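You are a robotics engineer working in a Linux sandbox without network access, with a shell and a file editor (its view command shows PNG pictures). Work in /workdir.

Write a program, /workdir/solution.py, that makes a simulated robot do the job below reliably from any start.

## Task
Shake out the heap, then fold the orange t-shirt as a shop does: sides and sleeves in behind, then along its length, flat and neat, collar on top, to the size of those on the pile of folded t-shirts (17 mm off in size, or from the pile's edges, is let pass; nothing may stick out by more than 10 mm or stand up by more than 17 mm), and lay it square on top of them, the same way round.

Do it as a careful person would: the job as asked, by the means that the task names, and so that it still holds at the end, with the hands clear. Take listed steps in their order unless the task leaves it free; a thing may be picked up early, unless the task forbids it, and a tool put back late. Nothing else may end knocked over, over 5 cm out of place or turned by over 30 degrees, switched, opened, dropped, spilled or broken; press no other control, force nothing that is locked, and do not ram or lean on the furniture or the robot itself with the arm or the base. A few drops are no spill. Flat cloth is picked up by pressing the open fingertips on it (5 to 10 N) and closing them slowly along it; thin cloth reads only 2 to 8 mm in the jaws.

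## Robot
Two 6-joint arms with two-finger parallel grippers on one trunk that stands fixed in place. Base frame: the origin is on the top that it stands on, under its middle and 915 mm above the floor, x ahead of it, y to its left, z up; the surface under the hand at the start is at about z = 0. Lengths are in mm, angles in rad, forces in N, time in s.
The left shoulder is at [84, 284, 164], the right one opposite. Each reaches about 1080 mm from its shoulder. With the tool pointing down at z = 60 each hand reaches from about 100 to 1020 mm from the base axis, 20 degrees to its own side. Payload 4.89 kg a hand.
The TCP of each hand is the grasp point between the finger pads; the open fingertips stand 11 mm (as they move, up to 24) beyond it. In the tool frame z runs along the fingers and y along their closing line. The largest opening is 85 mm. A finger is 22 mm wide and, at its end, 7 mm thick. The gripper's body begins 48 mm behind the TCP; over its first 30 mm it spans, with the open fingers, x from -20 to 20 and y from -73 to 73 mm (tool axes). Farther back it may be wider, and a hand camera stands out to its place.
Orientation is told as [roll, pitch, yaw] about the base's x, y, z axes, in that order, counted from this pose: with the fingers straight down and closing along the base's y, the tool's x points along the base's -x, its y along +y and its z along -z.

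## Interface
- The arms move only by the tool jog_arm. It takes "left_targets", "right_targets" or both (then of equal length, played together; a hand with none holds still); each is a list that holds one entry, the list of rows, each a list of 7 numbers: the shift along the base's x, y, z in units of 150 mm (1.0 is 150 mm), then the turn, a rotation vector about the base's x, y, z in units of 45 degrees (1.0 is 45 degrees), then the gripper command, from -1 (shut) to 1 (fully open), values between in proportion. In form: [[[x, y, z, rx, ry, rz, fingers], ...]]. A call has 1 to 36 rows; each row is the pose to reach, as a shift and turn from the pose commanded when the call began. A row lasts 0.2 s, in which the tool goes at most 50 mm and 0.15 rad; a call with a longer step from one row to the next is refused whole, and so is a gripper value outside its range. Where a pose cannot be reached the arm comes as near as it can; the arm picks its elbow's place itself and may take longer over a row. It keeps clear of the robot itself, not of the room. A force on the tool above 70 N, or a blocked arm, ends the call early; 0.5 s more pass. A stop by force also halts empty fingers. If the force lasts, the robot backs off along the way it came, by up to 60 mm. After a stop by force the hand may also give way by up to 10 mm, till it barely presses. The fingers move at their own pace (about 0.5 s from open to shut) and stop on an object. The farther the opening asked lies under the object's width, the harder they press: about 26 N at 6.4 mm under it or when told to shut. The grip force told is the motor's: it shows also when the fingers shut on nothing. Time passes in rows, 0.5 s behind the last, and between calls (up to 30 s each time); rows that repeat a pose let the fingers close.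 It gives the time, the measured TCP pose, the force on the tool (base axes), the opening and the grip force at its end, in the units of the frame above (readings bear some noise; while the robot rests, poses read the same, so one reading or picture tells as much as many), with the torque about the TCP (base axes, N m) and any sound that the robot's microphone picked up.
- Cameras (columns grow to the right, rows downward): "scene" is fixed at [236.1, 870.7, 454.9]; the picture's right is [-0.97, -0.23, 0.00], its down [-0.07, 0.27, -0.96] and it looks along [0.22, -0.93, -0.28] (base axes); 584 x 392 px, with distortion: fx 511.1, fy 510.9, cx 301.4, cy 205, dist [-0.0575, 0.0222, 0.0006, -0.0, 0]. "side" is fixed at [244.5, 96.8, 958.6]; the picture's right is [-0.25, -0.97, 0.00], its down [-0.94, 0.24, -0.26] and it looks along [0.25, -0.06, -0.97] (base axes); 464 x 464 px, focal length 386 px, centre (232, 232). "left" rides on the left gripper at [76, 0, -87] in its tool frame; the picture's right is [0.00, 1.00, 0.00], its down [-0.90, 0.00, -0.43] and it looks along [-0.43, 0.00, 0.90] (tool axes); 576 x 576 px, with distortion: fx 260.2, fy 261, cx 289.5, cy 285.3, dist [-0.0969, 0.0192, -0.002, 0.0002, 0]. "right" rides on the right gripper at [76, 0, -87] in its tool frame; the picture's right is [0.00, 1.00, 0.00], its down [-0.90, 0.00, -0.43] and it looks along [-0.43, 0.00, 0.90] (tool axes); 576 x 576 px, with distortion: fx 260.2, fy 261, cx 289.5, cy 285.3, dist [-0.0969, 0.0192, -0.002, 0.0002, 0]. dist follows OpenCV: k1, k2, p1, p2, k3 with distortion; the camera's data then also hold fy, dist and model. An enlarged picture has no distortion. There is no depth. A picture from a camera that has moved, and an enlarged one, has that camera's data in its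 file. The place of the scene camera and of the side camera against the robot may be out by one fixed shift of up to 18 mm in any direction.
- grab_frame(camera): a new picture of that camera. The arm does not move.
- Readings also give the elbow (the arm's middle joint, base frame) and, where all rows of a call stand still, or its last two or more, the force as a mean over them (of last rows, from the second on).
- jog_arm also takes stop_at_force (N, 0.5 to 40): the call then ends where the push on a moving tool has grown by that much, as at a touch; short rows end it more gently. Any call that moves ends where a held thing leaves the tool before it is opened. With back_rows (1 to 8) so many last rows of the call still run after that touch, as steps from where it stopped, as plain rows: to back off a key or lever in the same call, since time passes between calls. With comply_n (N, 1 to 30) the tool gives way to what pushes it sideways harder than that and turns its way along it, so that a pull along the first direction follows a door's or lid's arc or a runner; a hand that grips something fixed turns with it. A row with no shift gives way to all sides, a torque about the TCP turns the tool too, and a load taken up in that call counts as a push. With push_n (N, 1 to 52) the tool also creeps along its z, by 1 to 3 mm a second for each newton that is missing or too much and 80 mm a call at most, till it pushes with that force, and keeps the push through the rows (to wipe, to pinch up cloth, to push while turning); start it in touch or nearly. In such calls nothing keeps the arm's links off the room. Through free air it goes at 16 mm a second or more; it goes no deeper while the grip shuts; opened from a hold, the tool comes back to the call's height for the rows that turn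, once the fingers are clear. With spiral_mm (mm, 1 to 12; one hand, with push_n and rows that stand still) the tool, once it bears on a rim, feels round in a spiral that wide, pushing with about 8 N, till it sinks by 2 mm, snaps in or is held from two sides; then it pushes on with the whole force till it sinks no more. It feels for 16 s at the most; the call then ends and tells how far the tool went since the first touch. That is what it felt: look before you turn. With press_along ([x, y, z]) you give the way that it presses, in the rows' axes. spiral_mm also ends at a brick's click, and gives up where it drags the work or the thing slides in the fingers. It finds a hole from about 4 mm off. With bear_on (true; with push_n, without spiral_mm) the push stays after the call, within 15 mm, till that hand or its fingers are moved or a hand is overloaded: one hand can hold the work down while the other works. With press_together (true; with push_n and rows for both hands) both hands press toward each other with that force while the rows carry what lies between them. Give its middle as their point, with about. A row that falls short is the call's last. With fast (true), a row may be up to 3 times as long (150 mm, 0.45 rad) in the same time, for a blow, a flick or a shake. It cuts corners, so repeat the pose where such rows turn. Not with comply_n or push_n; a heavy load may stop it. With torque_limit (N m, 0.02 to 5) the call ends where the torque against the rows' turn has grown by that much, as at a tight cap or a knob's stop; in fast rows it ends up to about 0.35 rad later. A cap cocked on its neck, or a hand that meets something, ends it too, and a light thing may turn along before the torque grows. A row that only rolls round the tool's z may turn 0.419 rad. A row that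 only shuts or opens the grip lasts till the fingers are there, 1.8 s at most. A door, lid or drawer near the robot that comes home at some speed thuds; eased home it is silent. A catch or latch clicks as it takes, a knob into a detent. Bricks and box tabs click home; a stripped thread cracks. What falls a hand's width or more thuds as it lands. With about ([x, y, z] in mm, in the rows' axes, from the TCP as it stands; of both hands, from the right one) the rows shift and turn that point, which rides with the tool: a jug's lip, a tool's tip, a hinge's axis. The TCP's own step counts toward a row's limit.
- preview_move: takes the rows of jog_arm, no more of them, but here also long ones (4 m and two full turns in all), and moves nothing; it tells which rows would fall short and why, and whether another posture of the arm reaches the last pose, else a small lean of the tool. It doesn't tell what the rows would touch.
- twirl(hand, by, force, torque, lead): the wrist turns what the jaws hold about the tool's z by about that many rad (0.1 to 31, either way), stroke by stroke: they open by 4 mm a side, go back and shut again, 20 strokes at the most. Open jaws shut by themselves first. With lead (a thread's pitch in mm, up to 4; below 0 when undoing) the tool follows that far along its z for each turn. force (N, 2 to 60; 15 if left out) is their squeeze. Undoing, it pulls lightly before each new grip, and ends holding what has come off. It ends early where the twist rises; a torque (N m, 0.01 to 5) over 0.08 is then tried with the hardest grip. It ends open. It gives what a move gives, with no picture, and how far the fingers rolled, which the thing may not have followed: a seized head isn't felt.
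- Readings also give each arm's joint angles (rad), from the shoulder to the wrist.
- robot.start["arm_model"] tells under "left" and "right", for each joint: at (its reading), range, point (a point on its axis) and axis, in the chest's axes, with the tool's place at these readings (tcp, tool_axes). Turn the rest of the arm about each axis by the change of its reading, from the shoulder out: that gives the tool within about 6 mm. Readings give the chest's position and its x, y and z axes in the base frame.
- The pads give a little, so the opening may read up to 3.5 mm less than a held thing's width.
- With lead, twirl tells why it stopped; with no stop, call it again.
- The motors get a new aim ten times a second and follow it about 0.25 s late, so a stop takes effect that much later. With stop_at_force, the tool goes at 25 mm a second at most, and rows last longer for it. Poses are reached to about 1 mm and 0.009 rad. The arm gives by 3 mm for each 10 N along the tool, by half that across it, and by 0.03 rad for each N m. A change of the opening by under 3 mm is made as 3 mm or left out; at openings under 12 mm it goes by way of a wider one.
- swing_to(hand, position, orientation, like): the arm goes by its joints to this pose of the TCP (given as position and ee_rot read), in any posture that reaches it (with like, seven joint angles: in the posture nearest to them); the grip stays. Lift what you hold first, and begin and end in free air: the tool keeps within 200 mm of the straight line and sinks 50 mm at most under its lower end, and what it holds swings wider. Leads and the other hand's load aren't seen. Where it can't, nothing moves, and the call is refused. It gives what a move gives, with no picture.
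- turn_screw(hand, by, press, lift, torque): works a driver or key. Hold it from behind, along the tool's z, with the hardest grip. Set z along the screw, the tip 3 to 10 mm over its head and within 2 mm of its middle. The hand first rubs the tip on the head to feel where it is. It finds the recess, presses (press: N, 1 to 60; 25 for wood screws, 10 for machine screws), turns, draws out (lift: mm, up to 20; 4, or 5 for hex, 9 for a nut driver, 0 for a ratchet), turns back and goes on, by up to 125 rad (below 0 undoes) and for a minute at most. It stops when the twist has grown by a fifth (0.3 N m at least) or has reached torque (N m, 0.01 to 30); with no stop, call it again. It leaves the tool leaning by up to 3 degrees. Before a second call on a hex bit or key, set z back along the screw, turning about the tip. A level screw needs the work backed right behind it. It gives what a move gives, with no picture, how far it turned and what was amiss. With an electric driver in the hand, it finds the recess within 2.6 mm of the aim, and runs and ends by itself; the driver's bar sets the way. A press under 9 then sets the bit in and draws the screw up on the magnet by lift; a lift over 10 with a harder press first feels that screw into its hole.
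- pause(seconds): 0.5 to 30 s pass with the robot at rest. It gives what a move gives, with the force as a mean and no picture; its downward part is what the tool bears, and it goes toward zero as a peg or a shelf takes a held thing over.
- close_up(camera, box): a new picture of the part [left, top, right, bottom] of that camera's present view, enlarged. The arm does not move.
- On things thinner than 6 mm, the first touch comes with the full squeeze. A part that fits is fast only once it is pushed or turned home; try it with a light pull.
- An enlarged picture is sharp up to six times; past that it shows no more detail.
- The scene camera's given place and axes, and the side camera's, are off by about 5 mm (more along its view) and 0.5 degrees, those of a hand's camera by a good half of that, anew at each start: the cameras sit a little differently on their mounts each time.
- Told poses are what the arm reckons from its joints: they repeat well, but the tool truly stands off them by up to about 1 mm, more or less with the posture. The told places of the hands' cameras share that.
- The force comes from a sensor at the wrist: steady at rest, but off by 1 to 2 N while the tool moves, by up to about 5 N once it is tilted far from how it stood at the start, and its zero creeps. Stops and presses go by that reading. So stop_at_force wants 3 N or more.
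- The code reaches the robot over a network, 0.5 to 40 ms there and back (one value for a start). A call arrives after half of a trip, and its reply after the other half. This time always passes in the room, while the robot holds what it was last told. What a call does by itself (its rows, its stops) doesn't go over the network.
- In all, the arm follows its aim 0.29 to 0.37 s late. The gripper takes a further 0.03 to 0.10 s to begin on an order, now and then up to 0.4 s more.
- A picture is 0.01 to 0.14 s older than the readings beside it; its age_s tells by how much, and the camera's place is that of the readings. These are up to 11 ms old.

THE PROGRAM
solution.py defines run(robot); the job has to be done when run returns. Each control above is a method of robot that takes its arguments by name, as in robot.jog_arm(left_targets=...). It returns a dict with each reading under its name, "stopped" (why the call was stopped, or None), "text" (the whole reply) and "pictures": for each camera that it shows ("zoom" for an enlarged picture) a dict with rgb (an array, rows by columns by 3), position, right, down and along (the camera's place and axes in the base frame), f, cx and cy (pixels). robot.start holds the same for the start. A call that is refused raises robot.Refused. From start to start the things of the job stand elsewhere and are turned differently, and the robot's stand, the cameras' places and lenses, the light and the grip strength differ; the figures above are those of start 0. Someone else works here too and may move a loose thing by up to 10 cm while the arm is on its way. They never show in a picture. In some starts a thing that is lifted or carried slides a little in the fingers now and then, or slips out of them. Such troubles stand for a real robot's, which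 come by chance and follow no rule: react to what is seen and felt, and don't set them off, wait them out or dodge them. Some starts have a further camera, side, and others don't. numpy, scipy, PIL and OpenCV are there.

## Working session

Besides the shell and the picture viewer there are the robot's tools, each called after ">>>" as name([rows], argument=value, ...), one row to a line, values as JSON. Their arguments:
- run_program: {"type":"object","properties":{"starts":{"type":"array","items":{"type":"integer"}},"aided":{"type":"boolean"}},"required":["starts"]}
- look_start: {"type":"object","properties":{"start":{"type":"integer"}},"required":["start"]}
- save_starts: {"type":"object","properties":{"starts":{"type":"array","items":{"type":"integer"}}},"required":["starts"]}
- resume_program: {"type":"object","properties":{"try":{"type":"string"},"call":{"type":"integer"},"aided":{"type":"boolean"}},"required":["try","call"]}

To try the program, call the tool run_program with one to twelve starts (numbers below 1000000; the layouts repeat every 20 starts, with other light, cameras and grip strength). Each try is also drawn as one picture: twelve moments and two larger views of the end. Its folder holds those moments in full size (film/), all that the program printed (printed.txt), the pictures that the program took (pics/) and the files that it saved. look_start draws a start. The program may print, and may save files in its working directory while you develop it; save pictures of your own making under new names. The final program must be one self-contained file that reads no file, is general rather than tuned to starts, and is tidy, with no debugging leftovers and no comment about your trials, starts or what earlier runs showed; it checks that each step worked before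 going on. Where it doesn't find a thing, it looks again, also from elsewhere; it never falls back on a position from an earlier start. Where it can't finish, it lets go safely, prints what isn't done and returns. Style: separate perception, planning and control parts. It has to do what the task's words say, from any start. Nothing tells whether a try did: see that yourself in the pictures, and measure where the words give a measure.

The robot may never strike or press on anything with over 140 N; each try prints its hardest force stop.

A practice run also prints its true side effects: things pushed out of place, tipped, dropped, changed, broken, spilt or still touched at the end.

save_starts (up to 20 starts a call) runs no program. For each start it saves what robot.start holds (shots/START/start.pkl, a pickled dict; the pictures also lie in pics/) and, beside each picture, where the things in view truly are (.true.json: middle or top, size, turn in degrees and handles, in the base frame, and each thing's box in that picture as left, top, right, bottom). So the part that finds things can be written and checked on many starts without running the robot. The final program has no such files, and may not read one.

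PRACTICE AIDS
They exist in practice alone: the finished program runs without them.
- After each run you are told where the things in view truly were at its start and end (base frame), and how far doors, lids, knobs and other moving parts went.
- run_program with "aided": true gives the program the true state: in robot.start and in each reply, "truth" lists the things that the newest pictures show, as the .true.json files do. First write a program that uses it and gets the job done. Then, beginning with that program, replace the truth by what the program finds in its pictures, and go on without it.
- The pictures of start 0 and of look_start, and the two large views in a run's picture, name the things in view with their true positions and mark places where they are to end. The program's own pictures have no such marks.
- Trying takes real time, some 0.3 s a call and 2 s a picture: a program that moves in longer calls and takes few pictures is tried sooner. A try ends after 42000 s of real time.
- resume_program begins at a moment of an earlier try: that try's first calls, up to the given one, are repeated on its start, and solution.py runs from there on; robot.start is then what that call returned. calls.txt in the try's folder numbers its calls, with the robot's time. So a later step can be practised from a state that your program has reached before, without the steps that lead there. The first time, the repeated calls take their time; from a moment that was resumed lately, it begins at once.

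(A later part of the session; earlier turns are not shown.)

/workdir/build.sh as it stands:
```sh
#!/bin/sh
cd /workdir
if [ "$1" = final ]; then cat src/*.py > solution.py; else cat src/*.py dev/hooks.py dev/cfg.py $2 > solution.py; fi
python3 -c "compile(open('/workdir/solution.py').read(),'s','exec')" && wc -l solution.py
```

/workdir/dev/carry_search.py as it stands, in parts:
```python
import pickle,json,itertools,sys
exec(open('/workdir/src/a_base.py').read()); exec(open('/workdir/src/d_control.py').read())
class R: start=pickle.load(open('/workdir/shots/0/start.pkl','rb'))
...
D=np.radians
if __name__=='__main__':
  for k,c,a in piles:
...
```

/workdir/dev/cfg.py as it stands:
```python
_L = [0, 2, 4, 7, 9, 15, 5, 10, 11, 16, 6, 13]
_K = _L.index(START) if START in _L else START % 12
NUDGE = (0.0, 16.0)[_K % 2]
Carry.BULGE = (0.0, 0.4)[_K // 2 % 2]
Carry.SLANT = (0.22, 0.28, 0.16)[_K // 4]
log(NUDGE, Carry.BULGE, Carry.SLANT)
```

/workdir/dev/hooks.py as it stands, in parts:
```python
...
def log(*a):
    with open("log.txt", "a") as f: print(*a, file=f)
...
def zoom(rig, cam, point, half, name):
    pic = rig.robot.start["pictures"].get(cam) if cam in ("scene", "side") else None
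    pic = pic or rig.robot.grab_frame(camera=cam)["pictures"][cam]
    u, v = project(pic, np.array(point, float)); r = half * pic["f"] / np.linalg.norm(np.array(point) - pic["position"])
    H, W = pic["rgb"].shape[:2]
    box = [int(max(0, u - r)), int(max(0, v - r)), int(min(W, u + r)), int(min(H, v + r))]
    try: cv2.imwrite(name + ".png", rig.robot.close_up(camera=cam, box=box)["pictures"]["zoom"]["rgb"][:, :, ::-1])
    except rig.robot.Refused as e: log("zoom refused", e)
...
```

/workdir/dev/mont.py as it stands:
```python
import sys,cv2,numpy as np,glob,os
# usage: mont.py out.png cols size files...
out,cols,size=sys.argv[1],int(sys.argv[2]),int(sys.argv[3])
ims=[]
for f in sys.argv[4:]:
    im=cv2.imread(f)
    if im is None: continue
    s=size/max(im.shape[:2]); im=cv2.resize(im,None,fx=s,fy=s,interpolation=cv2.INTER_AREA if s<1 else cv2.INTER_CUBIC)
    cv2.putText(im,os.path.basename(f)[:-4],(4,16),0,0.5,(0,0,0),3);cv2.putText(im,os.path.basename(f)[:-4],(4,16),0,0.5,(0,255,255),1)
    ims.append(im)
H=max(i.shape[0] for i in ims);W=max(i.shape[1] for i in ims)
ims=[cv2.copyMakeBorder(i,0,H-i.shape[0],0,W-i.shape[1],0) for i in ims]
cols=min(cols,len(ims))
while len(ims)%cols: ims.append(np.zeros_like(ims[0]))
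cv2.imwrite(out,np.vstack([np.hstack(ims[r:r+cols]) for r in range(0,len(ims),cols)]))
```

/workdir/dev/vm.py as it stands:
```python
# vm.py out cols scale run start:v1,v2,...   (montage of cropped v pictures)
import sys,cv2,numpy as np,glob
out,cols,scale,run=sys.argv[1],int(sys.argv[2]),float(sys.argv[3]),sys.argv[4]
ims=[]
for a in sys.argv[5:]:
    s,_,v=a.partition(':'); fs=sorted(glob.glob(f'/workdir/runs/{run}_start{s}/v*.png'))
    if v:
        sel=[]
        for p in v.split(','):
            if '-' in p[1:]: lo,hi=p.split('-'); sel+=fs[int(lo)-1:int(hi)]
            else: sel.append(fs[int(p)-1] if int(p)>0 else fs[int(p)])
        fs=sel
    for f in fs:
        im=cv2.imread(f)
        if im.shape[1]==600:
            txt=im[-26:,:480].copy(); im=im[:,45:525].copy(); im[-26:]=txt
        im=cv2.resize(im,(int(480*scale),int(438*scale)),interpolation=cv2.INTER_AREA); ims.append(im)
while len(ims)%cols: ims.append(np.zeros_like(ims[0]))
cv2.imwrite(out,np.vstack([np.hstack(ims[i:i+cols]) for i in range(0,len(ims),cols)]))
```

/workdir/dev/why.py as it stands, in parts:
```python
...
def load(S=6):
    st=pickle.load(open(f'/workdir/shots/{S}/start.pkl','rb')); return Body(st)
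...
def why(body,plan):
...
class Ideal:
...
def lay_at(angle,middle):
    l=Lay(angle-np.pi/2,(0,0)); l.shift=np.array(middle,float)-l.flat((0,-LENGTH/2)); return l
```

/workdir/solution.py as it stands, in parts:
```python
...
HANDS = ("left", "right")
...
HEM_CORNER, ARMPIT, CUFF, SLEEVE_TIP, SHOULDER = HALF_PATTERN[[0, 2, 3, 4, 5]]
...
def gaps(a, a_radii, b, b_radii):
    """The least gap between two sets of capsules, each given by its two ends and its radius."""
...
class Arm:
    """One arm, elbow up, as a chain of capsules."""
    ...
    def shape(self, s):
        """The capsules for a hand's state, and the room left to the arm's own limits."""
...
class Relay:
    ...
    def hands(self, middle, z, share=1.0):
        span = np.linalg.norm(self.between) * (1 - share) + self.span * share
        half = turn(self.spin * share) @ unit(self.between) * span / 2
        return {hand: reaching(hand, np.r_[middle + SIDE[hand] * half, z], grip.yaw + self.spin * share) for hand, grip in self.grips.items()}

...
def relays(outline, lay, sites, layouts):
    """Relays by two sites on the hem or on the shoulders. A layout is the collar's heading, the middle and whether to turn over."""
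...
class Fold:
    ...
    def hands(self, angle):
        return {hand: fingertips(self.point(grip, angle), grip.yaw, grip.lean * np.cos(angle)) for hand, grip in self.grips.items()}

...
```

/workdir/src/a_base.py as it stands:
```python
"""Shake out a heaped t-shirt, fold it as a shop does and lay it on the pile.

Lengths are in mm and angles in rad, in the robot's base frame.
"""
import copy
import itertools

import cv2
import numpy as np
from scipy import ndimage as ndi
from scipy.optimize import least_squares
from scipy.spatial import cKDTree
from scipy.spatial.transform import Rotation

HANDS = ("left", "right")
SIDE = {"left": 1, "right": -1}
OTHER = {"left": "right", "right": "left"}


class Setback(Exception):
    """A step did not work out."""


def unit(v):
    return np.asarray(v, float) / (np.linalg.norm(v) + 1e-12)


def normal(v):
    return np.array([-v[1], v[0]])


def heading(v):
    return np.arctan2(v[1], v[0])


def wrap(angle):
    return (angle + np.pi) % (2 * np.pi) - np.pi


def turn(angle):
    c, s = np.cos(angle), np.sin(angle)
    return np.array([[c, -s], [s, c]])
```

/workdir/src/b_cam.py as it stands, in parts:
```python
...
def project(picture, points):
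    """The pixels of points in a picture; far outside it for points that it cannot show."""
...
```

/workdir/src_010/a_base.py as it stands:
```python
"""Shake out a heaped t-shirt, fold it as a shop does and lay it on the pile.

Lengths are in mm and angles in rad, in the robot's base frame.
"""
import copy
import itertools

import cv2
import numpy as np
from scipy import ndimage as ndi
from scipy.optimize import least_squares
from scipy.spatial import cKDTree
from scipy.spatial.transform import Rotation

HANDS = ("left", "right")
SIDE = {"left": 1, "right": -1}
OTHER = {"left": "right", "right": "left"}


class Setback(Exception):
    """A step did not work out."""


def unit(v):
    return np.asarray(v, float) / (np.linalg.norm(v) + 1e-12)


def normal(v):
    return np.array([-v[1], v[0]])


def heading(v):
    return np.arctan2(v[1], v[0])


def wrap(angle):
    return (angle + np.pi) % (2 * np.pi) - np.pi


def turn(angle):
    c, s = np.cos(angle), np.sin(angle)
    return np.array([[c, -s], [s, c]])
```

View /tmp/m.png

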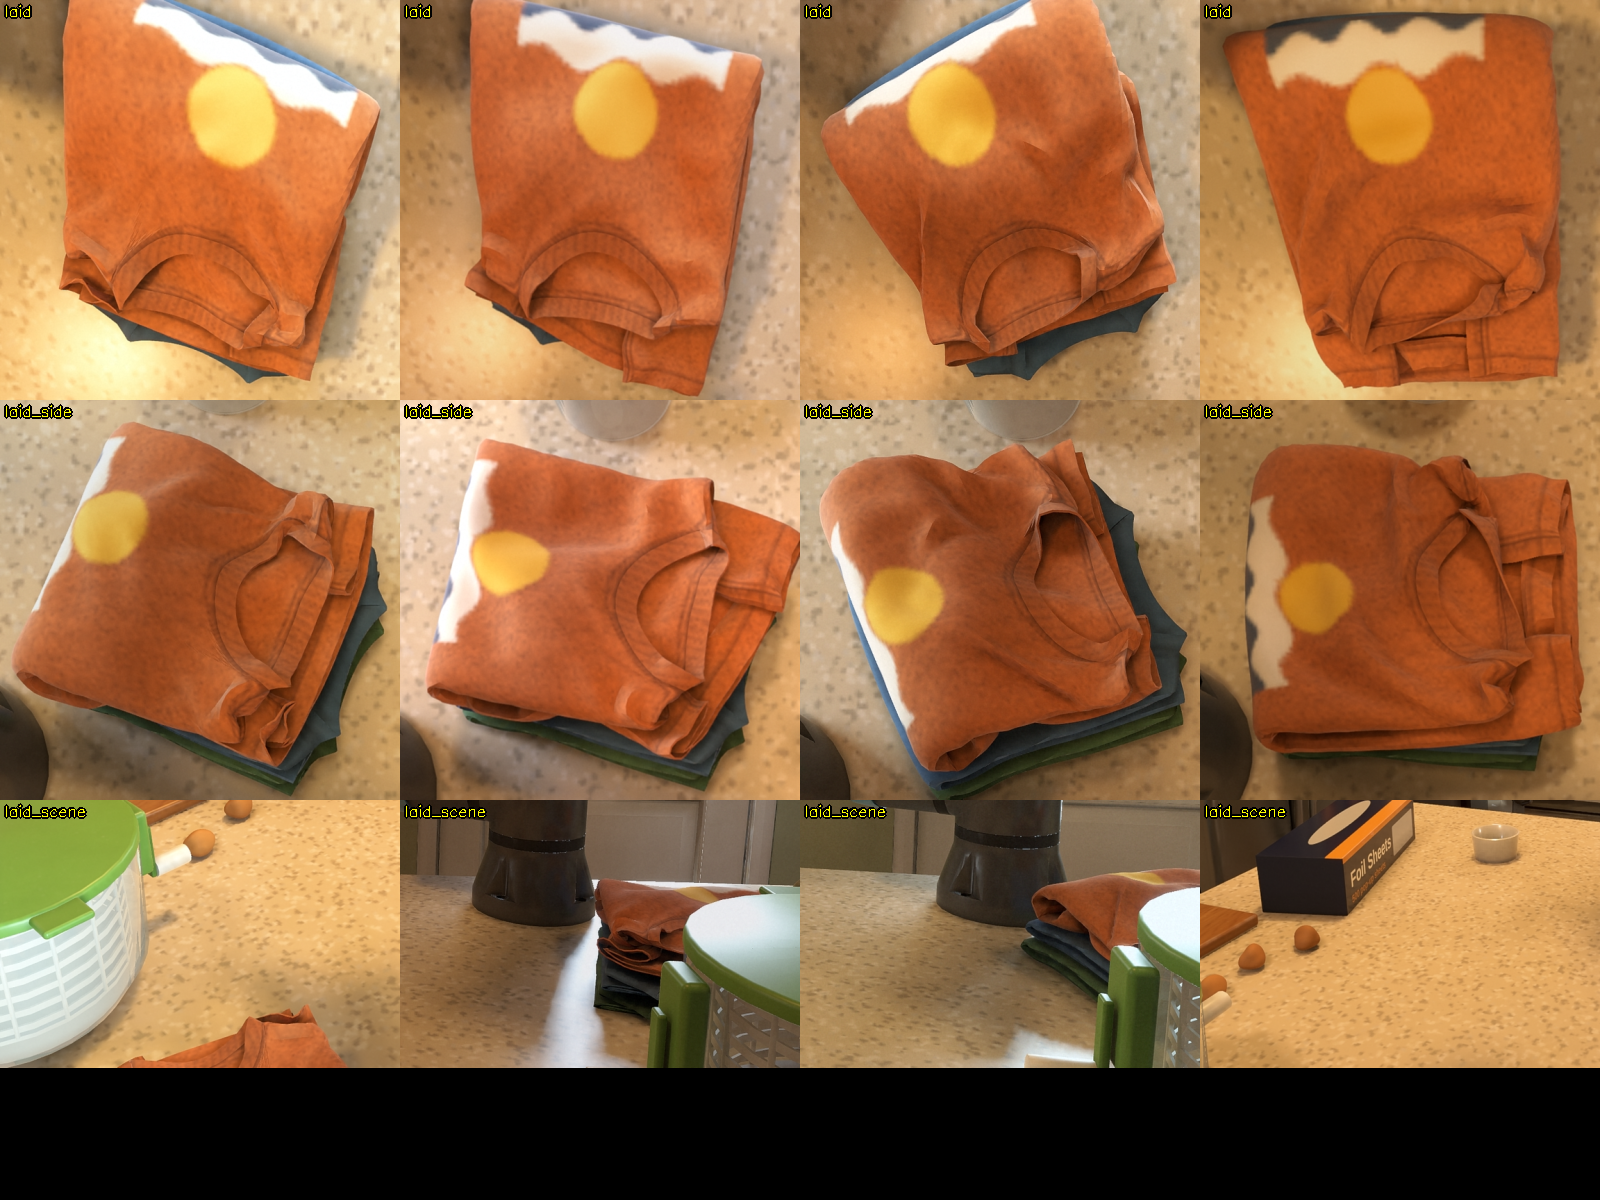

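```bash
cd /workdir && python3 dev/mont.py /tmp/m.png 6 300 runs/011_start{2,4,16,6,9,11}/packet.png runs/011_start{2,4,16,6,9,11}/packet_scene.png runs/011_start{2,4,16,6,9,11}/hang_scene.png runs/011_start{2,4,16,6,9,11}/carry1_right.png runs/011_start{2,4,16,6,9,11}/carry3_right.png; for s in 2 4 16 6 9 11; do echo == $s; grep -A1 -E 'packet [0-9]' runs/011_start$s/log.txt | cut -c1-200; grep hold runs/011_start$s/log.txt | tail -4 | cut -c1-150; done
```

```text
== 2
  v11 s2 v11 packet 194 x 222
    truth [[176, 74, 10], [173, -16, 10], [252, -9, 16], [257, 85, 10]] neck [161.0, 47.0, 4.0] open 0.27 top 39.0 hull [[375, -54, 9], [370, 135, 8], [174, 129, 24], [178, -49, 4]]
[hold] t=172.8 real=2620 L [197, 113, 31] F[-2.4, 0.7, 9.3] w6.3 R [199, -38, 30] F[-2.0, -0.3, 6.3] w7.7
[hold] t=175.8 real=2715 L [377, 113, 260] F[0.4, 0.4, -1.2] w5.6 R [376, -39, 260] F[0.1, -0.2, 0.4] w6.3
[hold] t=181.2 real=2859 L [255, 602, 254] F[-2.1, -0.8, -0.4] w5.6 R [203, 452, 253] F[1.5, 1.5, -0.6] w6.3
[hold] t=184.7 real=2979 L [343, 572, 86] F[0.0, 0.1, 0.7] w5.6 R [302, 422, 84] F[0.7, 1.0, 0.8] w6.3
== 4
  v14 s4 v14 packet 188 x 222
    truth [[171, 62, 4], [183, -19, 20], [270, -16, 18], [237, 56, 18]] neck [163.0, 39.0, 2.0] open 0.28 top 37.0 hull [[377, -47, 11], [371, 130, 11], [176, 128, 7], [177, -47, 10]]
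[hold] t=228.8 real=3448 L [198, 108, 31] F[-2.5, 0.6, 6.2] w5.7 R [201, -37, 32] F[-1.1, 1.3, 8.7] w6.1
[hold] t=231.8 real=3513 L [379, 110, 263] F[-0.2, -0.2, -0.7] w4.9 R [381, -35, 263] F[-0.4, 0.5, 0.0] w5.7
[hold] t=236.9 real=3623 L [253, 613, 258] F[1.2, -1.3, 0.2] w4.6 R [221, 465, 257] F[-2.4, 1.3, 0.1] w5.7
[hold] t=240.3 real=3694 L [348, 593, 88] F[-0.8, 0.0, 1.4] w4.6 R [322, 444, 86] F[-1.4, 1.8, 1.3] w5.7
== 16
  v14 s16 v14 packet 188 x 225
    truth [[191, 93, 15], [174, 10, 10], [243, 55, 18], [257, 61, 10]] neck [166.0, 46.0, 3.0] open 0.28 top 43.0 hull [[382, 134, 24], [194, 138, 23], [172, -38, 11], [369, -50, 11]]
[hold] t=229.3 real=3358 L [217, 123, 31] F[-1.2, -0.9, 5.3] w6.1 R [194, -20, 31] F[-2.9, 0.9, 7.0] w4.0
[hold] t=233.2 real=3459 L [387, 119, 261] F[0.6, -0.5, -0.7] w5.7 R [380, -27, 261] F[-0.6, 0.6, -1.0] w3.6
[hold] t=238.4 real=3551 L [206, 580, 255] F[0.6, 0.4, -0.4] w5.7 R [257, 432, 256] F[0.3, 2.3, 0.4] w3.6
[hold] t=242.1 real=3624 L [293, 618, 87] F[0.4, -1.1, 0.7] w5.7 R [350, 476, 86] F[0.2, 0.4, 0.4] w3.6
== 6
  v14 s6 v14 packet 198 x 220
    truth [[162, 87, 9], [156, 14, 10], [228, 71, 22], [271, 16, 8]] neck [152.0, 49.0, 2.0] open 0.28 top 35.0 hull [[363, 140, 11], [164, 140, 24], [155, -42, 5], [349, -58, 15]]
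[hold] t=214.3 real=3615 L [197, 114, 31] F[-3.4, 0.5, 8.0] w5.1 R [189, -39, 30] F[-1.6, 0.5, 5.4] w7.5
[hold] t=218.2 real=3703 L [367, 115, 258] F[-0.6, -0.7, -0.4] w4.8 R [367, -40, 258] F[0.4, 0.5, -0.1] w7.2
[hold] t=222.8 real=3802 L [230, 578, 251] F[1.3, -3.7, 0.2] w4.8 R [228, 416, 253] F[2.7, 0.8, 1.4] w6.9
[hold] t=226.8 real=3882 L [320, 580, 87] F[-1.1, -0.8, 1.1] w4.8 R [326, 422, 87] F[0.8, 0.2, 1.6] w7.2
== 9
  v9 s9 v9 packet 188 x 220
    truth [[172, 80, 7], [172, -3, 17], [232, 65, 21], [259, 107, 15]] neck [162.0, 41.0, 2.0] open 0.27 top 44.0 hull [[368, -46, 8], [370, 137, 13], [179, 136, 8], [165, -39, 4]]
[hold] t=144.8 real=2116 L [195, 120, 29] F[-2.3, -0.5, 5.6] w5.4 R [188, -25, 30] F[-0.7, 0.0, 7.6] w3.1
[hold] t=147.9 real=2201 L [373, 120, 261] F[-0.1, 0.2, -0.8] w3.1 R [373, -26, 261] F[-0.5, -0.1, 0.4] w2.7
[hold] t=152.7 real=2312 L [251, 591, 255] F[1.8, -0.6, -1.1] w3.1 R [233, 440, 256] F[-0.3, 1.0, -0.9] w2.7
[hold] t=156.2 real=2413 L [345, 582, 86] F[-0.2, 0.2, 0.0] w3.1 R [335, 431, 85] F[-1.0, 2.0, 0.6] w2.4
== 11
  v12 s11 v12 packet 192 x 216
    truth [[166, 84, 11], [165, 32, 4], [223, 62, 20], [230, 48, 14]] neck [161.0, 47.0, 2.0] open 0.28 top 39.0 hull [[359, -41, 20], [364, 151, 11], [175, 145, 9], [171, -38, 10]]
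[hold] t=184.7 real=2923 L [195, 130, 31] F[-0.3, 2.1, 8.6] w3.8 R [190, -20, 31] F[-2.0, -0.1, 6.0] w6.3
[hold] t=187.7 real=3006 L [369, 131, 260] F[0.3, 0.9, 0.9] w3.8 R [369, -21, 260] F[0.1, -0.3, -0.2] w3.8
[hold] t=192.1 real=3111 L [252, 585, 254] F[-0.1, -1.8, 0.8] w3.8 R [228, 432, 254] F[0.5, 0.4, -1.5] w3.8
[hold] t=195.4 real=3198 L [344, 574, 86] F[-0.7, 1.9, 0.5] w3.8 R [328, 418, 86] F[0.6, -0.1, 0.1] w3.8
```

View /tmp/m.png

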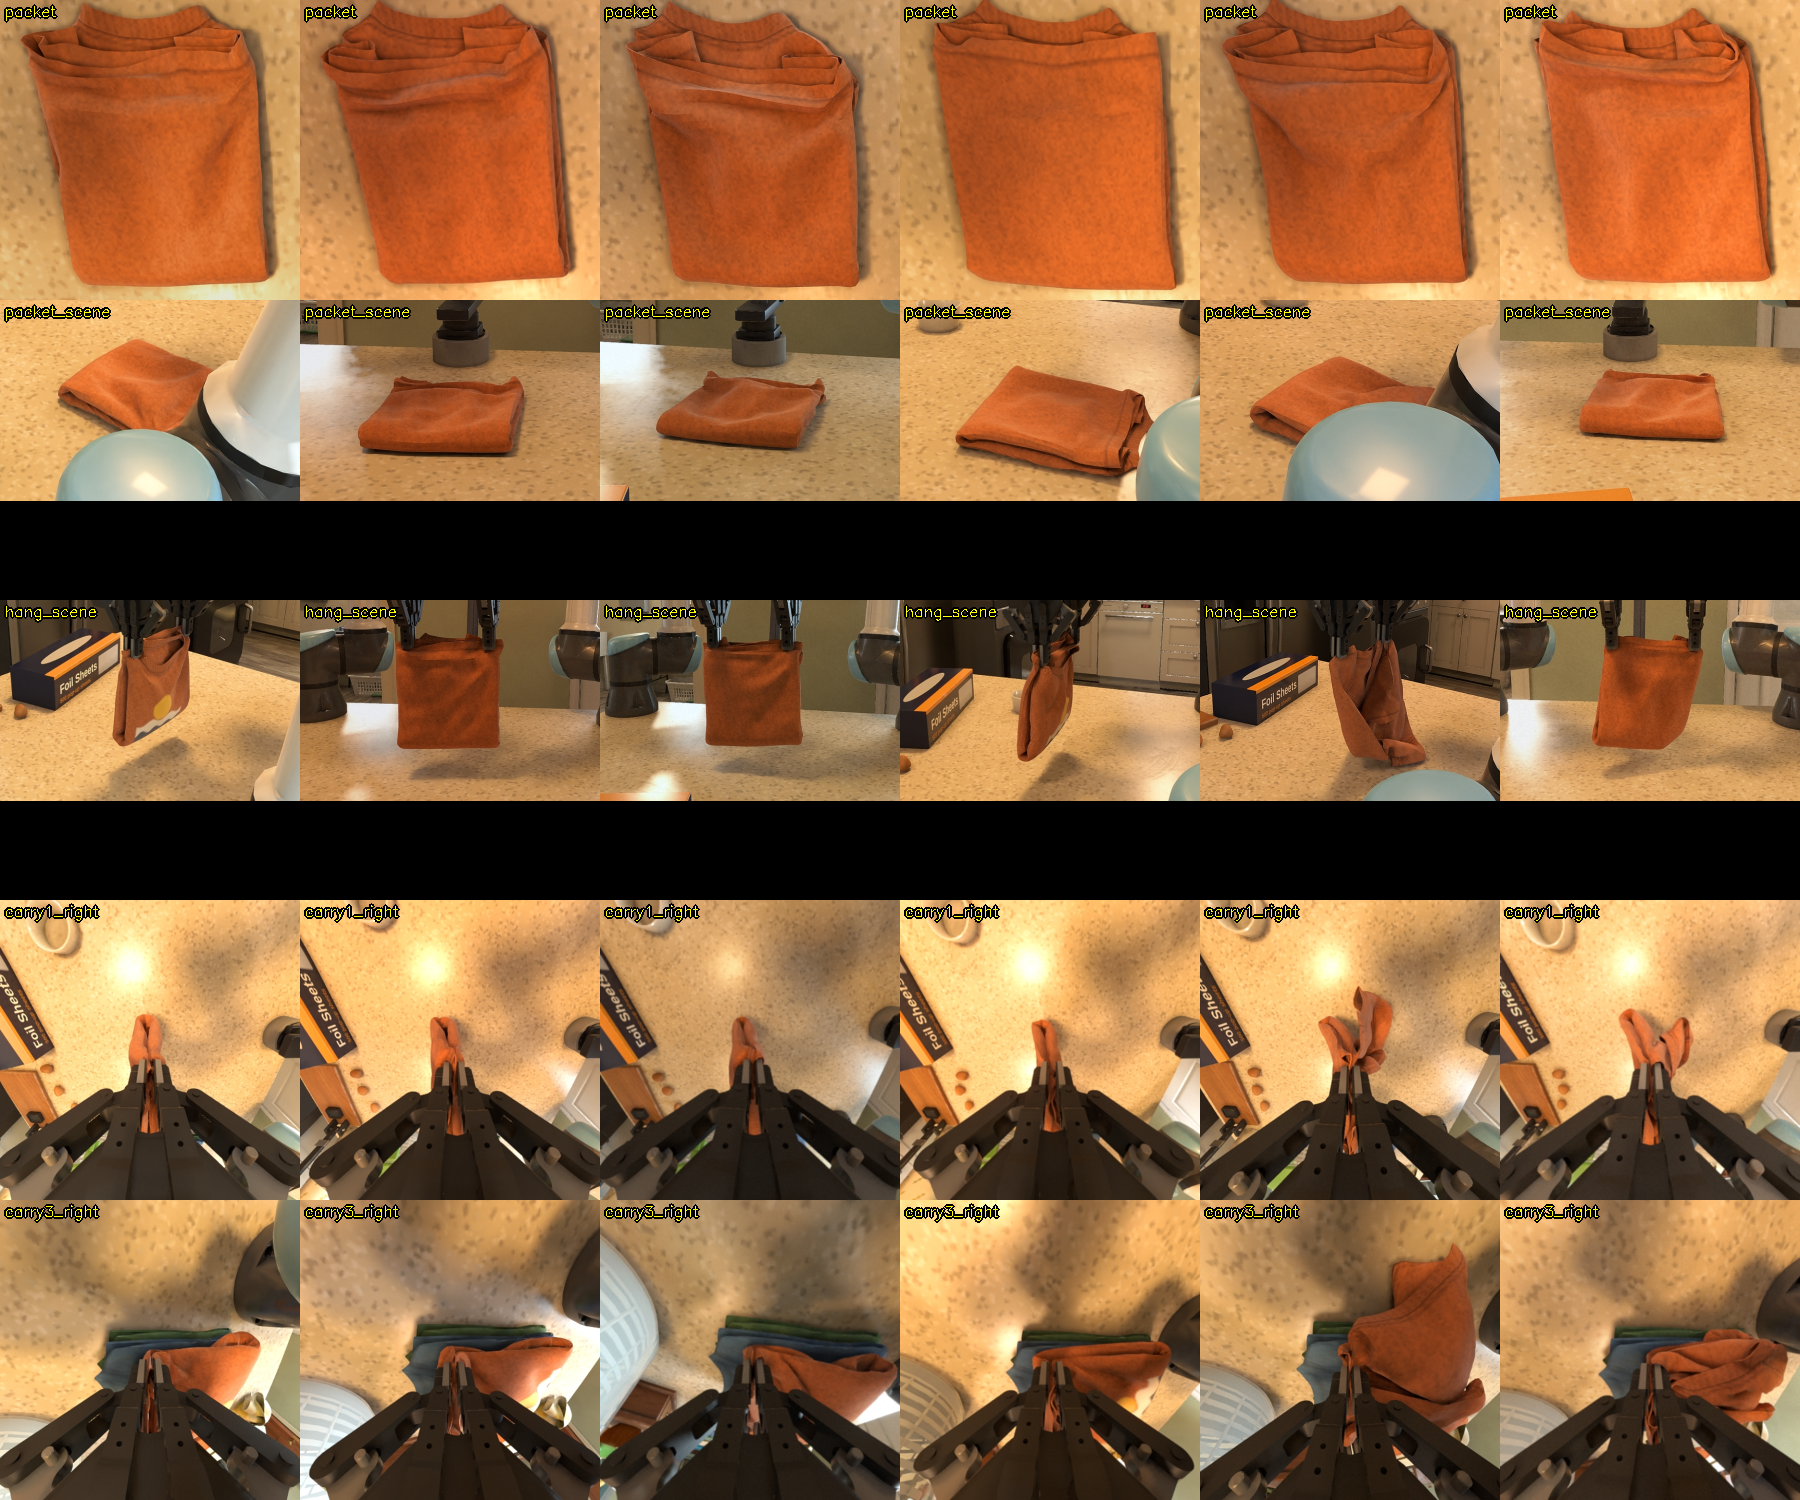

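```bash
cd /workdir && ls runs/011_start4/pics | tail -24 | tr '\n' ' '; echo; tail -22 runs/011_start5/calls.txt | cut -c1-220; grep -n "" runs/011_start9/calls.txt | sed -n '55,85p' | cut -c1-120
```

```text
150_right.json 150_right.png 152_left.json 152_left.png 153_right.json 153_right.png 156_left.json 156_left.png 157_right.json 157_right.png 160_left.json 160_left.png 162_left.json 162_left.png 163_left.json 163_left.png 164_zoom.json 164_zoom.png 166_left.json 166_left.png 167_zoom.json 167_zoom.png 168_zoom.json 168_zoom.png 
88 167.9 s grab_frame
89 168.0 s grab_frame
90 168.1 s grab_frame
91 168.1 s close_up
92 170.3 s jog_arm
93 172.5 s jog_arm
94 176.6 s jog_arm
95 178.4 s jog_arm
96 180.3 s jog_arm
97 180.3 s grab_frame
98 180.3 s grab_frame
99 180.5 s grab_frame
100 180.5 s close_up
101 180.5 s close_up
102 181.6 s jog_arm
103 181.6 s grab_frame
104 183.5 s jog_arm
105 183.5 s grab_frame
106 188.4 s jog_arm
107 190.1 s jog_arm
108 191.1 s pause
109 193.2 s jog_arm
55:55 105.8 s grab_frame
56:56 107.9 s jog_arm
57:57 110.3 s jog_arm
58:58 113.0 s jog_arm
59:59 115.0 s jog_arm
60:60 117.0 s jog_arm
61:61 117.0 s grab_frame
62:62 117.0 s grab_frame
63:63 117.2 s grab_frame
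64:64 117.3 s close_up
65:65 119.4 s jog_arm
66:66 121.7 s jog_arm
67:67 125.9 s jog_arm
68:68 127.9 s jog_arm
69:69 129.8 s jog_arm
70:70 129.9 s grab_frame
71:71 129.9 s grab_frame
72:72 130.1 s grab_frame
73:73 130.1 s close_up
74:74 130.2 s close_up
75:75 131.3 s jog_arm
76:76 131.4 s grab_frame
77:77 132.6 s jog_arm
78:78 132.6 s grab_frame
79:79 142.4 s jog_arm
80:80 144.8 s jog_arm
81:81 147.9 s jog_arm
82:82 148.0 s close_up
83:83 148.0 s grab_frame
84:84 148.1 s grab_frame
85:85 152.7 s jog_arm
```

```bash
cd /workdir && cat > dev/relief.py <<'EOF'
import sys,json,glob,numpy as np,cv2
exec(open('/workdir/src/a_base.py').read()+open('/workdir/src/b_cam.py').read())
def load_pic(path):
    p = json.load(open(path[:-4] + ".json")); p["rgb"] = cv2.imread(path)[:, :, ::-1].copy()
    return p
def sweep(pictures, middle, half, levels, cell=1.0, win=4.0):
    n=int(2*half/cell); pts=np.asarray(middle,float)+half-cell*np.moveaxis(np.indices((n,n)),0,-1)
    greys=[np.log(p['rgb'].astype(np.float32).sum(-1)+10) for p in pictures]
    blur=lambda a,s: cv2.GaussianBlur(a,(0,0),s/cell)
    scores=[]
    for z in levels:
        vs=[]
        for p,g in zip(pictures,greys):
            px=project(p,np.dstack([pts,np.full((n,n),z)])).astype(np.float32)
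            v=cv2.remap(g,px[...,0],px[...,1],cv2.INTER_LINEAR,borderMode=cv2.BORDER_REPLICATE)
            v=blur(v,0.8)-blur(v,3.0); vs.append(v/np.sqrt(blur(v*v,3.0)+1e-5))
        scores.append(blur(np.mean([a*b for a,b in itertools.combinations(vs,2)],0),win))
    s=np.array(scores); k=s.argmax(0); z=np.asarray(levels)[k]
    px=project(pictures[0],np.dstack([pts,z])).astype(np.float32)
    rgb=cv2.remap(pictures[0]['rgb'],px[...,0],px[...,1],cv2.INTER_LINEAR)
    return z,s.max(0),rgb,pts
def show(z,c,rgb,lo,text=''):
    im=cv2.applyColorMap(np.clip((z-lo)*255/50,0,255).astype(np.uint8),cv2.COLORMAP_TURBO)
    im[c<0.25]//=3
    out=np.vstack([rgb[:,:,::-1],im]).copy()
    cv2.putText(out,text,(3,14),0,0.45,(0,0,0),3); cv2.putText(out,text,(3,14),0,0.45,(255,255,255),1)
    return out
if __name__=='__main__':
    ims=[]
    for s in (2,4,16,6):
        fs=sorted(glob.glob(f'/workdir/runs/011_start{s}/pics/*zoom.png'))[-3:-1]
        P=[load_pic(f) for f in fs]
        z,c,rgb,pts=sweep(P,(280,520),160,np.arange(-4,104,1.5))
        ims.append(show(z,c,rgb,42,f's{s}'))
        m=(c>0.3)&(z>46)&(rgb[...,0]>1.7*rgb[...,1]); print(s,np.percentile(z[m],[5,25,50,75,95,99.5]),np.median(c[m]))
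    cv2.imwrite('/tmp/m.png',np.hstack(ims))
EOF
python3 dev/relief.py
```

```text
2 [54.5 68.  75.5 87.5 92.  99.5] 0.55608237
4 [51.5 60.5 68.  74.  81.5 98. ] 0.6099318
16 [ 50.   57.5  65.   83.   95.  102.5] 0.43453422
6 [ 50.   59.   71.   83.   96.5 102.5] 0.4295287
```

View /tmp/m.png

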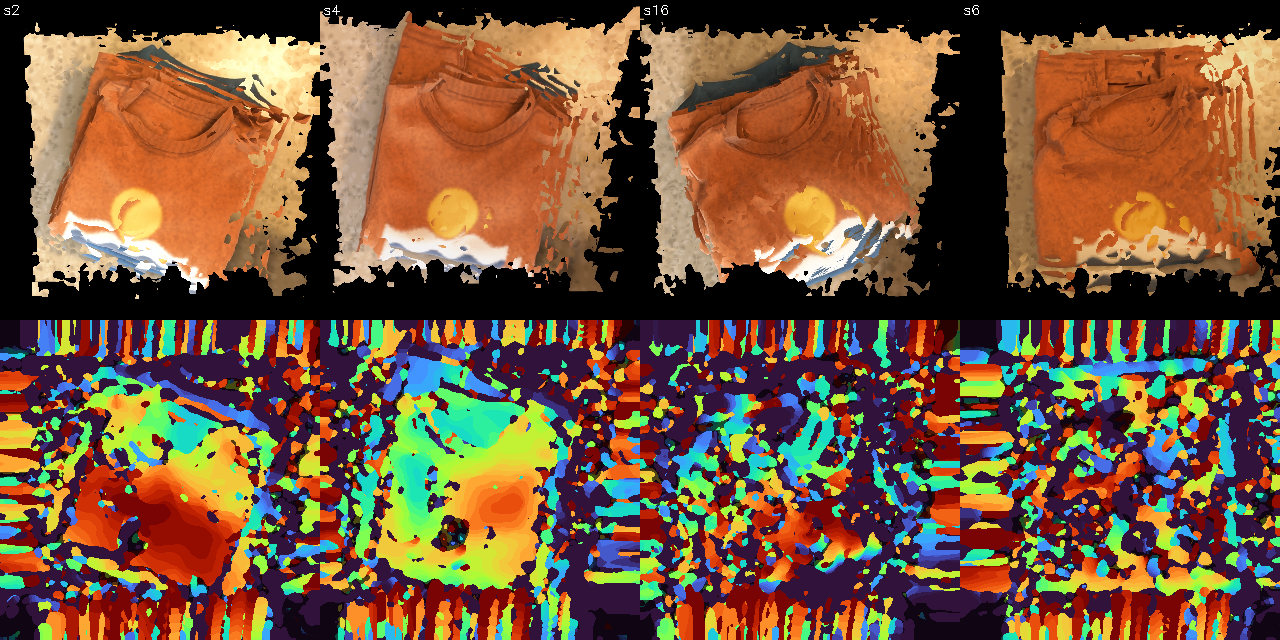

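```bash
cd /workdir && python3 dev/vm.py /tmp/m.png 6 0.5 011 0:3,6-9 15:3-4,10-12 10:6-8,11-13 13:3,8-9,12,14,16 7:6,14-15 5:3-4 6:3,7-8
```

```text
(no output)
```

View /tmp/m.png

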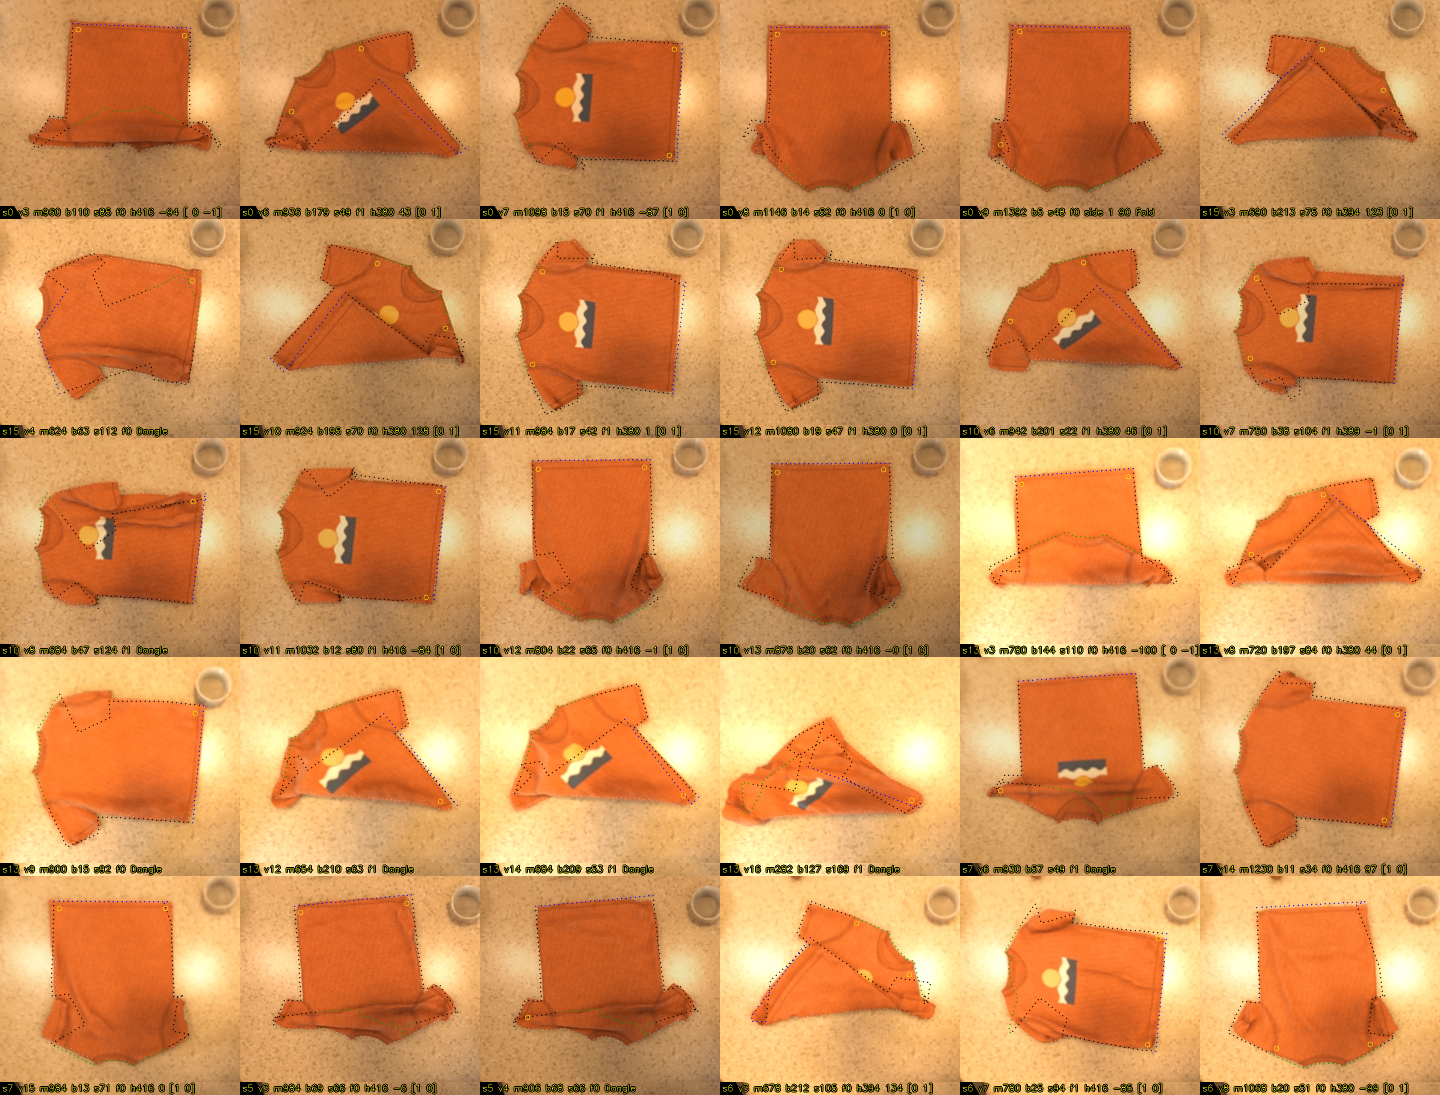

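```bash
cd /workdir && cat dev/why.py; grep -n "preview" -r dev/*.py | head -5; grep -rh -A3 "preview\|would" runs/007*/log.txt 2>/dev/null | head -12 | cut -c1-300; grep -B3 -A3 '!! 28' runs/011_start0/log.txt | cut -c1-330; for s in 0 2 4 9 11 16 6 5; do grep -A1 'side 1 ' runs/011_start$s/log.txt | grep -o 'open [0-9.]* top [0-9.]*'; done
```

```text
# helpers for offline plan analysis: exec after solution.py
import pickle,os,inspect
def load(S=6):
    st=pickle.load(open(f'/workdir/shots/{S}/start.pkl','rb')); return Body(st)
_src=open('/workdir/src/c_arms.py').read()
_a=_src[_src.index('class Arm:'):_src.index('def route')].replace('class Arm:','class Arm2:').replace('room = min(self.upper','room = (self.upper')
exec(_a)
NAMES='far near axis roll slope wrist2 self post table ahead things'.split()
def why(body,plan):
    start={hand: plan.grips[hand].hover() if hand in plan.grips else parked(hand) for hand in HANDS}
    legs=[{}, {hand: grip.pose(1.0) for hand, grip in plan.grips.items()}]+[leg for stage,_ in plan.stages() for leg in stage]+plan.release()
    path=route(start,[{h:l[h] for h in HANDS if h in l} for l in legs],90.0); best=(1e9,)
    for i in range(len(path['left'])):
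        P={}
        for h in HANDS:
            P[h],r=Arm2.shape(body.arms[h],path[h][i]); k=int(np.argmin(r))
            best=min(best,(round(min(r[k],999)),f"{h} {NAMES[k]} row {i}/{len(path[h])} {path[h][i][:3].round()} yaw {np.degrees(path[h][i][3]):.0f}"))
        g=gaps(P['left'],Arm.RADII,P['right'],Arm.RADII)-5
        if g<best[0]:
            ij=min((gaps(P['left'][a:a+1],Arm.RADII[a:a+1],P['right'][b:b+1],Arm.RADII[b:b+1]),a,b) for a in range(11) for b in range(11))[1:]
            best=(round(g),f"arms {ij} row {i}/{len(path[h])} {path['left'][i][:3].round()} {path['right'][i][:3].round()}")
    return best
class Ideal:
    def __init__(s,lay,front=False): s.lay,s.shows_front=lay,front
    def depth(s,P):
        P=np.asarray(P,float); return np.array([cv2.pointPolygonTest(PATTERN.astype(np.float32),tuple(map(float,p)),True) for p in s.lay.own(P.reshape(-1,2))]).reshape(P.shape[:-1])
    rim=Outline.rim
def lay_at(angle,middle):
    l=Lay(angle-np.pi/2,(0,0)); l.shift=np.array(middle,float)-l.flat((0,-LENGTH/2)); return l
dev/e5.py:10:        try: return robot.preview_move(**{h + "_targets": [rows]})["text"]
left hand would fall short: row 11, 12, 13, 14, 15, 16, 17, 18, 19, 20, 21, 22, 23, 24, 25, 26 (row 11: the arm would meet the robot's body; short by 6.0 mm and 0.0 rad; no clear posture reaches the last pose from here)
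left hand would fall short: row 21, 22, 23, 24, 25, 26 (row 21: the arm would meet the other arm; short by 12.0 mm and 0.0 rad; no clear posture reaches the last pose from here; it does with the tool turned by [-0.192, -0.192, 0.0] rad about the base axes)
    truth [[583, 140, 14], [558, -172, 6], [249, -215, 8], [273, 240, 14]] neck [268.0, 7.0, 2.0] open 0.75 top 37.0 hull [[583, 140, 14], [273, 240, 14], [249, -215, 8], [558, -172, 6]]
[hold] t=41.5 real=647 L [568, 132, 26] F[0.8, 0.0, 3.1] w3.2 R [553, -150, 26] F[0.9, 0.5, 4.1] w1.6
[hold] t=44.5 real=721 L [516, 54, 515] F[0.0, 0.0, -0.6] w3.2 R [232, 87, 515] F[0.0, 0.0, 0.2] w1.6
    !! 28 t=49.1  left hand out of reach, approached as far as the arm can: row 19 (row 19: the arm would meet the other arm; short by 21.0 mm and 0.0 rad) right hand out of reach, approached as far as the arm can: row 19 (row 19: the arm would meet the other arm; short by 12.0 mm and 0.017 rad)
SETBACK out of reach
    room 57 {'right': 0}
  v4 s0 v4 m264 b190 s242 f0 Dangle
open 0.96 top 34.0
open 0.95 top 29.0
open 0.95 top 28.0
open 0.92 top 31.0
open 0.93 top 25.0
open 0.9 top 32.0
open 0.94 top 37.0
open 0.94 top 30.0
```

```bash
cd /workdir && ./build.sh final >/dev/null && cat > /tmp/t11.py <<'EOF'
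exec(open('/workdir/solution.py').read()); exec(open('/workdir/dev/why.py').read())
body=load(0)
lay=lay_at(np.radians(176),(355,8))
hem=[(HEM_CORNER - [15, 0]) * [side, 1] for side in (1, -1)]
for side in (1,-1):
  for over in (False,True):
    for plans in relays(Ideal(lay),lay,hem,[(side*1.47,np.array([370,side*35]),over)]):
        for p in plans[:4]:
            w=why(body,p)
            if w[0]>-5: print(side,over,round(np.degrees(p.spin)),p.drag.round(),[round(np.degrees(g.yaw)) for g in p.grips.values()],w)
p=next(relays(Ideal(lay),lay,hem,[(1.47,np.array([370,35]),False)]))[0]
for z in (196,230,260,300,436):
  S=p.hands(p.touch,z); P={h:body.arms[h].shape(S[h])[0] for h in HANDS}
  print(z,S['left'][:3].round(),S['right'][:3].round(),sorted((round(gaps(P['left'][a:a+1],Arm.RADII[a:a+1],P['right'][b:b+1],Arm.RADII[b:b+1])),a,b) for a in range(11) for b in range(11))[:5])
EOF
python3 /tmp/t11.py
```

```text
1 False -92 [-0. -1.] [86, 86] (27, 'arms (2, 9) row 27/39 [537. 256. 460.] [248. 274. 457.]')
-1 False 100 [-0.  1.] [-94, -94] (24, 'arms (9, 2) row 26/39 [ 248. -281.  457.] [ 537. -262.  460.]')
196 [537. 256. 220.] [251. 281. 220.] [(41, 2, 9), (81, 2, 6), (85, 4, 7), (86, 2, 7), (88, 4, 6)]
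230 [537. 256. 254.] [250. 280. 254.] [(43, 2, 9), (88, 2, 6), (91, 2, 7), (96, 4, 7), (97, 4, 6)]
260 [537. 256. 284.] [250. 279. 283.] [(44, 2, 9), (93, 2, 6), (95, 2, 7), (95, 3, 7), (100, 3, 6)]
300 [537. 256. 324.] [249. 277. 323.] [(45, 2, 9), (92, 3, 7), (94, 3, 6), (98, 2, 6), (98, 2, 7)]
436 [537. 256. 460.] [248. 274. 457.] [(32, 2, 9), (37, 3, 9), (76, 3, 7), (84, 2, 7), (90, 4, 8)]
```

```bash
cd /workdir && tail -12 runs/011_start5/log.txt | cut -c1-420; ls runs/011_start5/film | tr '\n' ' '; python3 dev/mont.py /tmp/m.png 3 420 runs/011_start5/packet.png $(ls runs/011_start5/film/* | tail -2)
```

```text
  v12 s5 v12 strip 187 x 443 ->229 Fold
    truth [[569, 81, 14], [578, 1, 23], [248, 1, 21], [242, 54, 20]] neck [147.0, 35.0, 2.0] open 0.56 top 39.0 hull [[584, -44, 10], [574, 138, 4], [159, 134, 7], [163, -48, 13]]
[hold] t=172.5 real=2630 L [555, 117, 28] F[1.6, 0.4, 5.4] w4.0 R [566, -28, 28] F[0.7, -0.6, 3.6] w3.6
[hold] t=176.6 real=2740 L [201, 114, 46] F[0.3, 0.1, 0.2] w3.6 R [191, -31, 46] F[0.6, -0.3, -0.3] w3.1
    widths [183, 197, 195, 193, 191, 191]
  v13 s5 v13 packet 192 x 227
    truth [[185, 73, 24], [185, -4, 30], [255, 1, 19], [249, 52, 18]] neck [155.0, 36.0, 2.0] open 0.29 top 41.0 hull [[373, -44, 22], [359, 142, 30], [168, 136, 7], [171, -47, 13]]
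pile [301. 503.] -9.1 179 223 40.0 [([300.0, 500.0, 31.0], -10.0, 0), ([300.0, 489.0, 10.0], -11.0, 0)]
    leans [[-28, 5, -20, 21], [-40, 6, -38, 18], [-17, 3, -22, 9], [17, -3, -5, 7]] hang 178
    room 27 {'left': -89, 'right': 91}
    !! 107 t=190.1 stopped in row 6 (left hand): the force on the tool passed its limit at 99 N (the readings are from after the stop); the commanded pose is now the mea
SETBACK stopped in row 6 (left hand): the force on the tool passed its limit at 99 N (the readings are from after the stop); the commanded pose is now the measured one
00_0s.png 01_12s.png 02_33s.png 03_45s.png 04_62s.png 05_76s.png 06_99s.png 07_112s.png 08_131s.png 09_151s.png 10_178s.png 11_193s.png 
```

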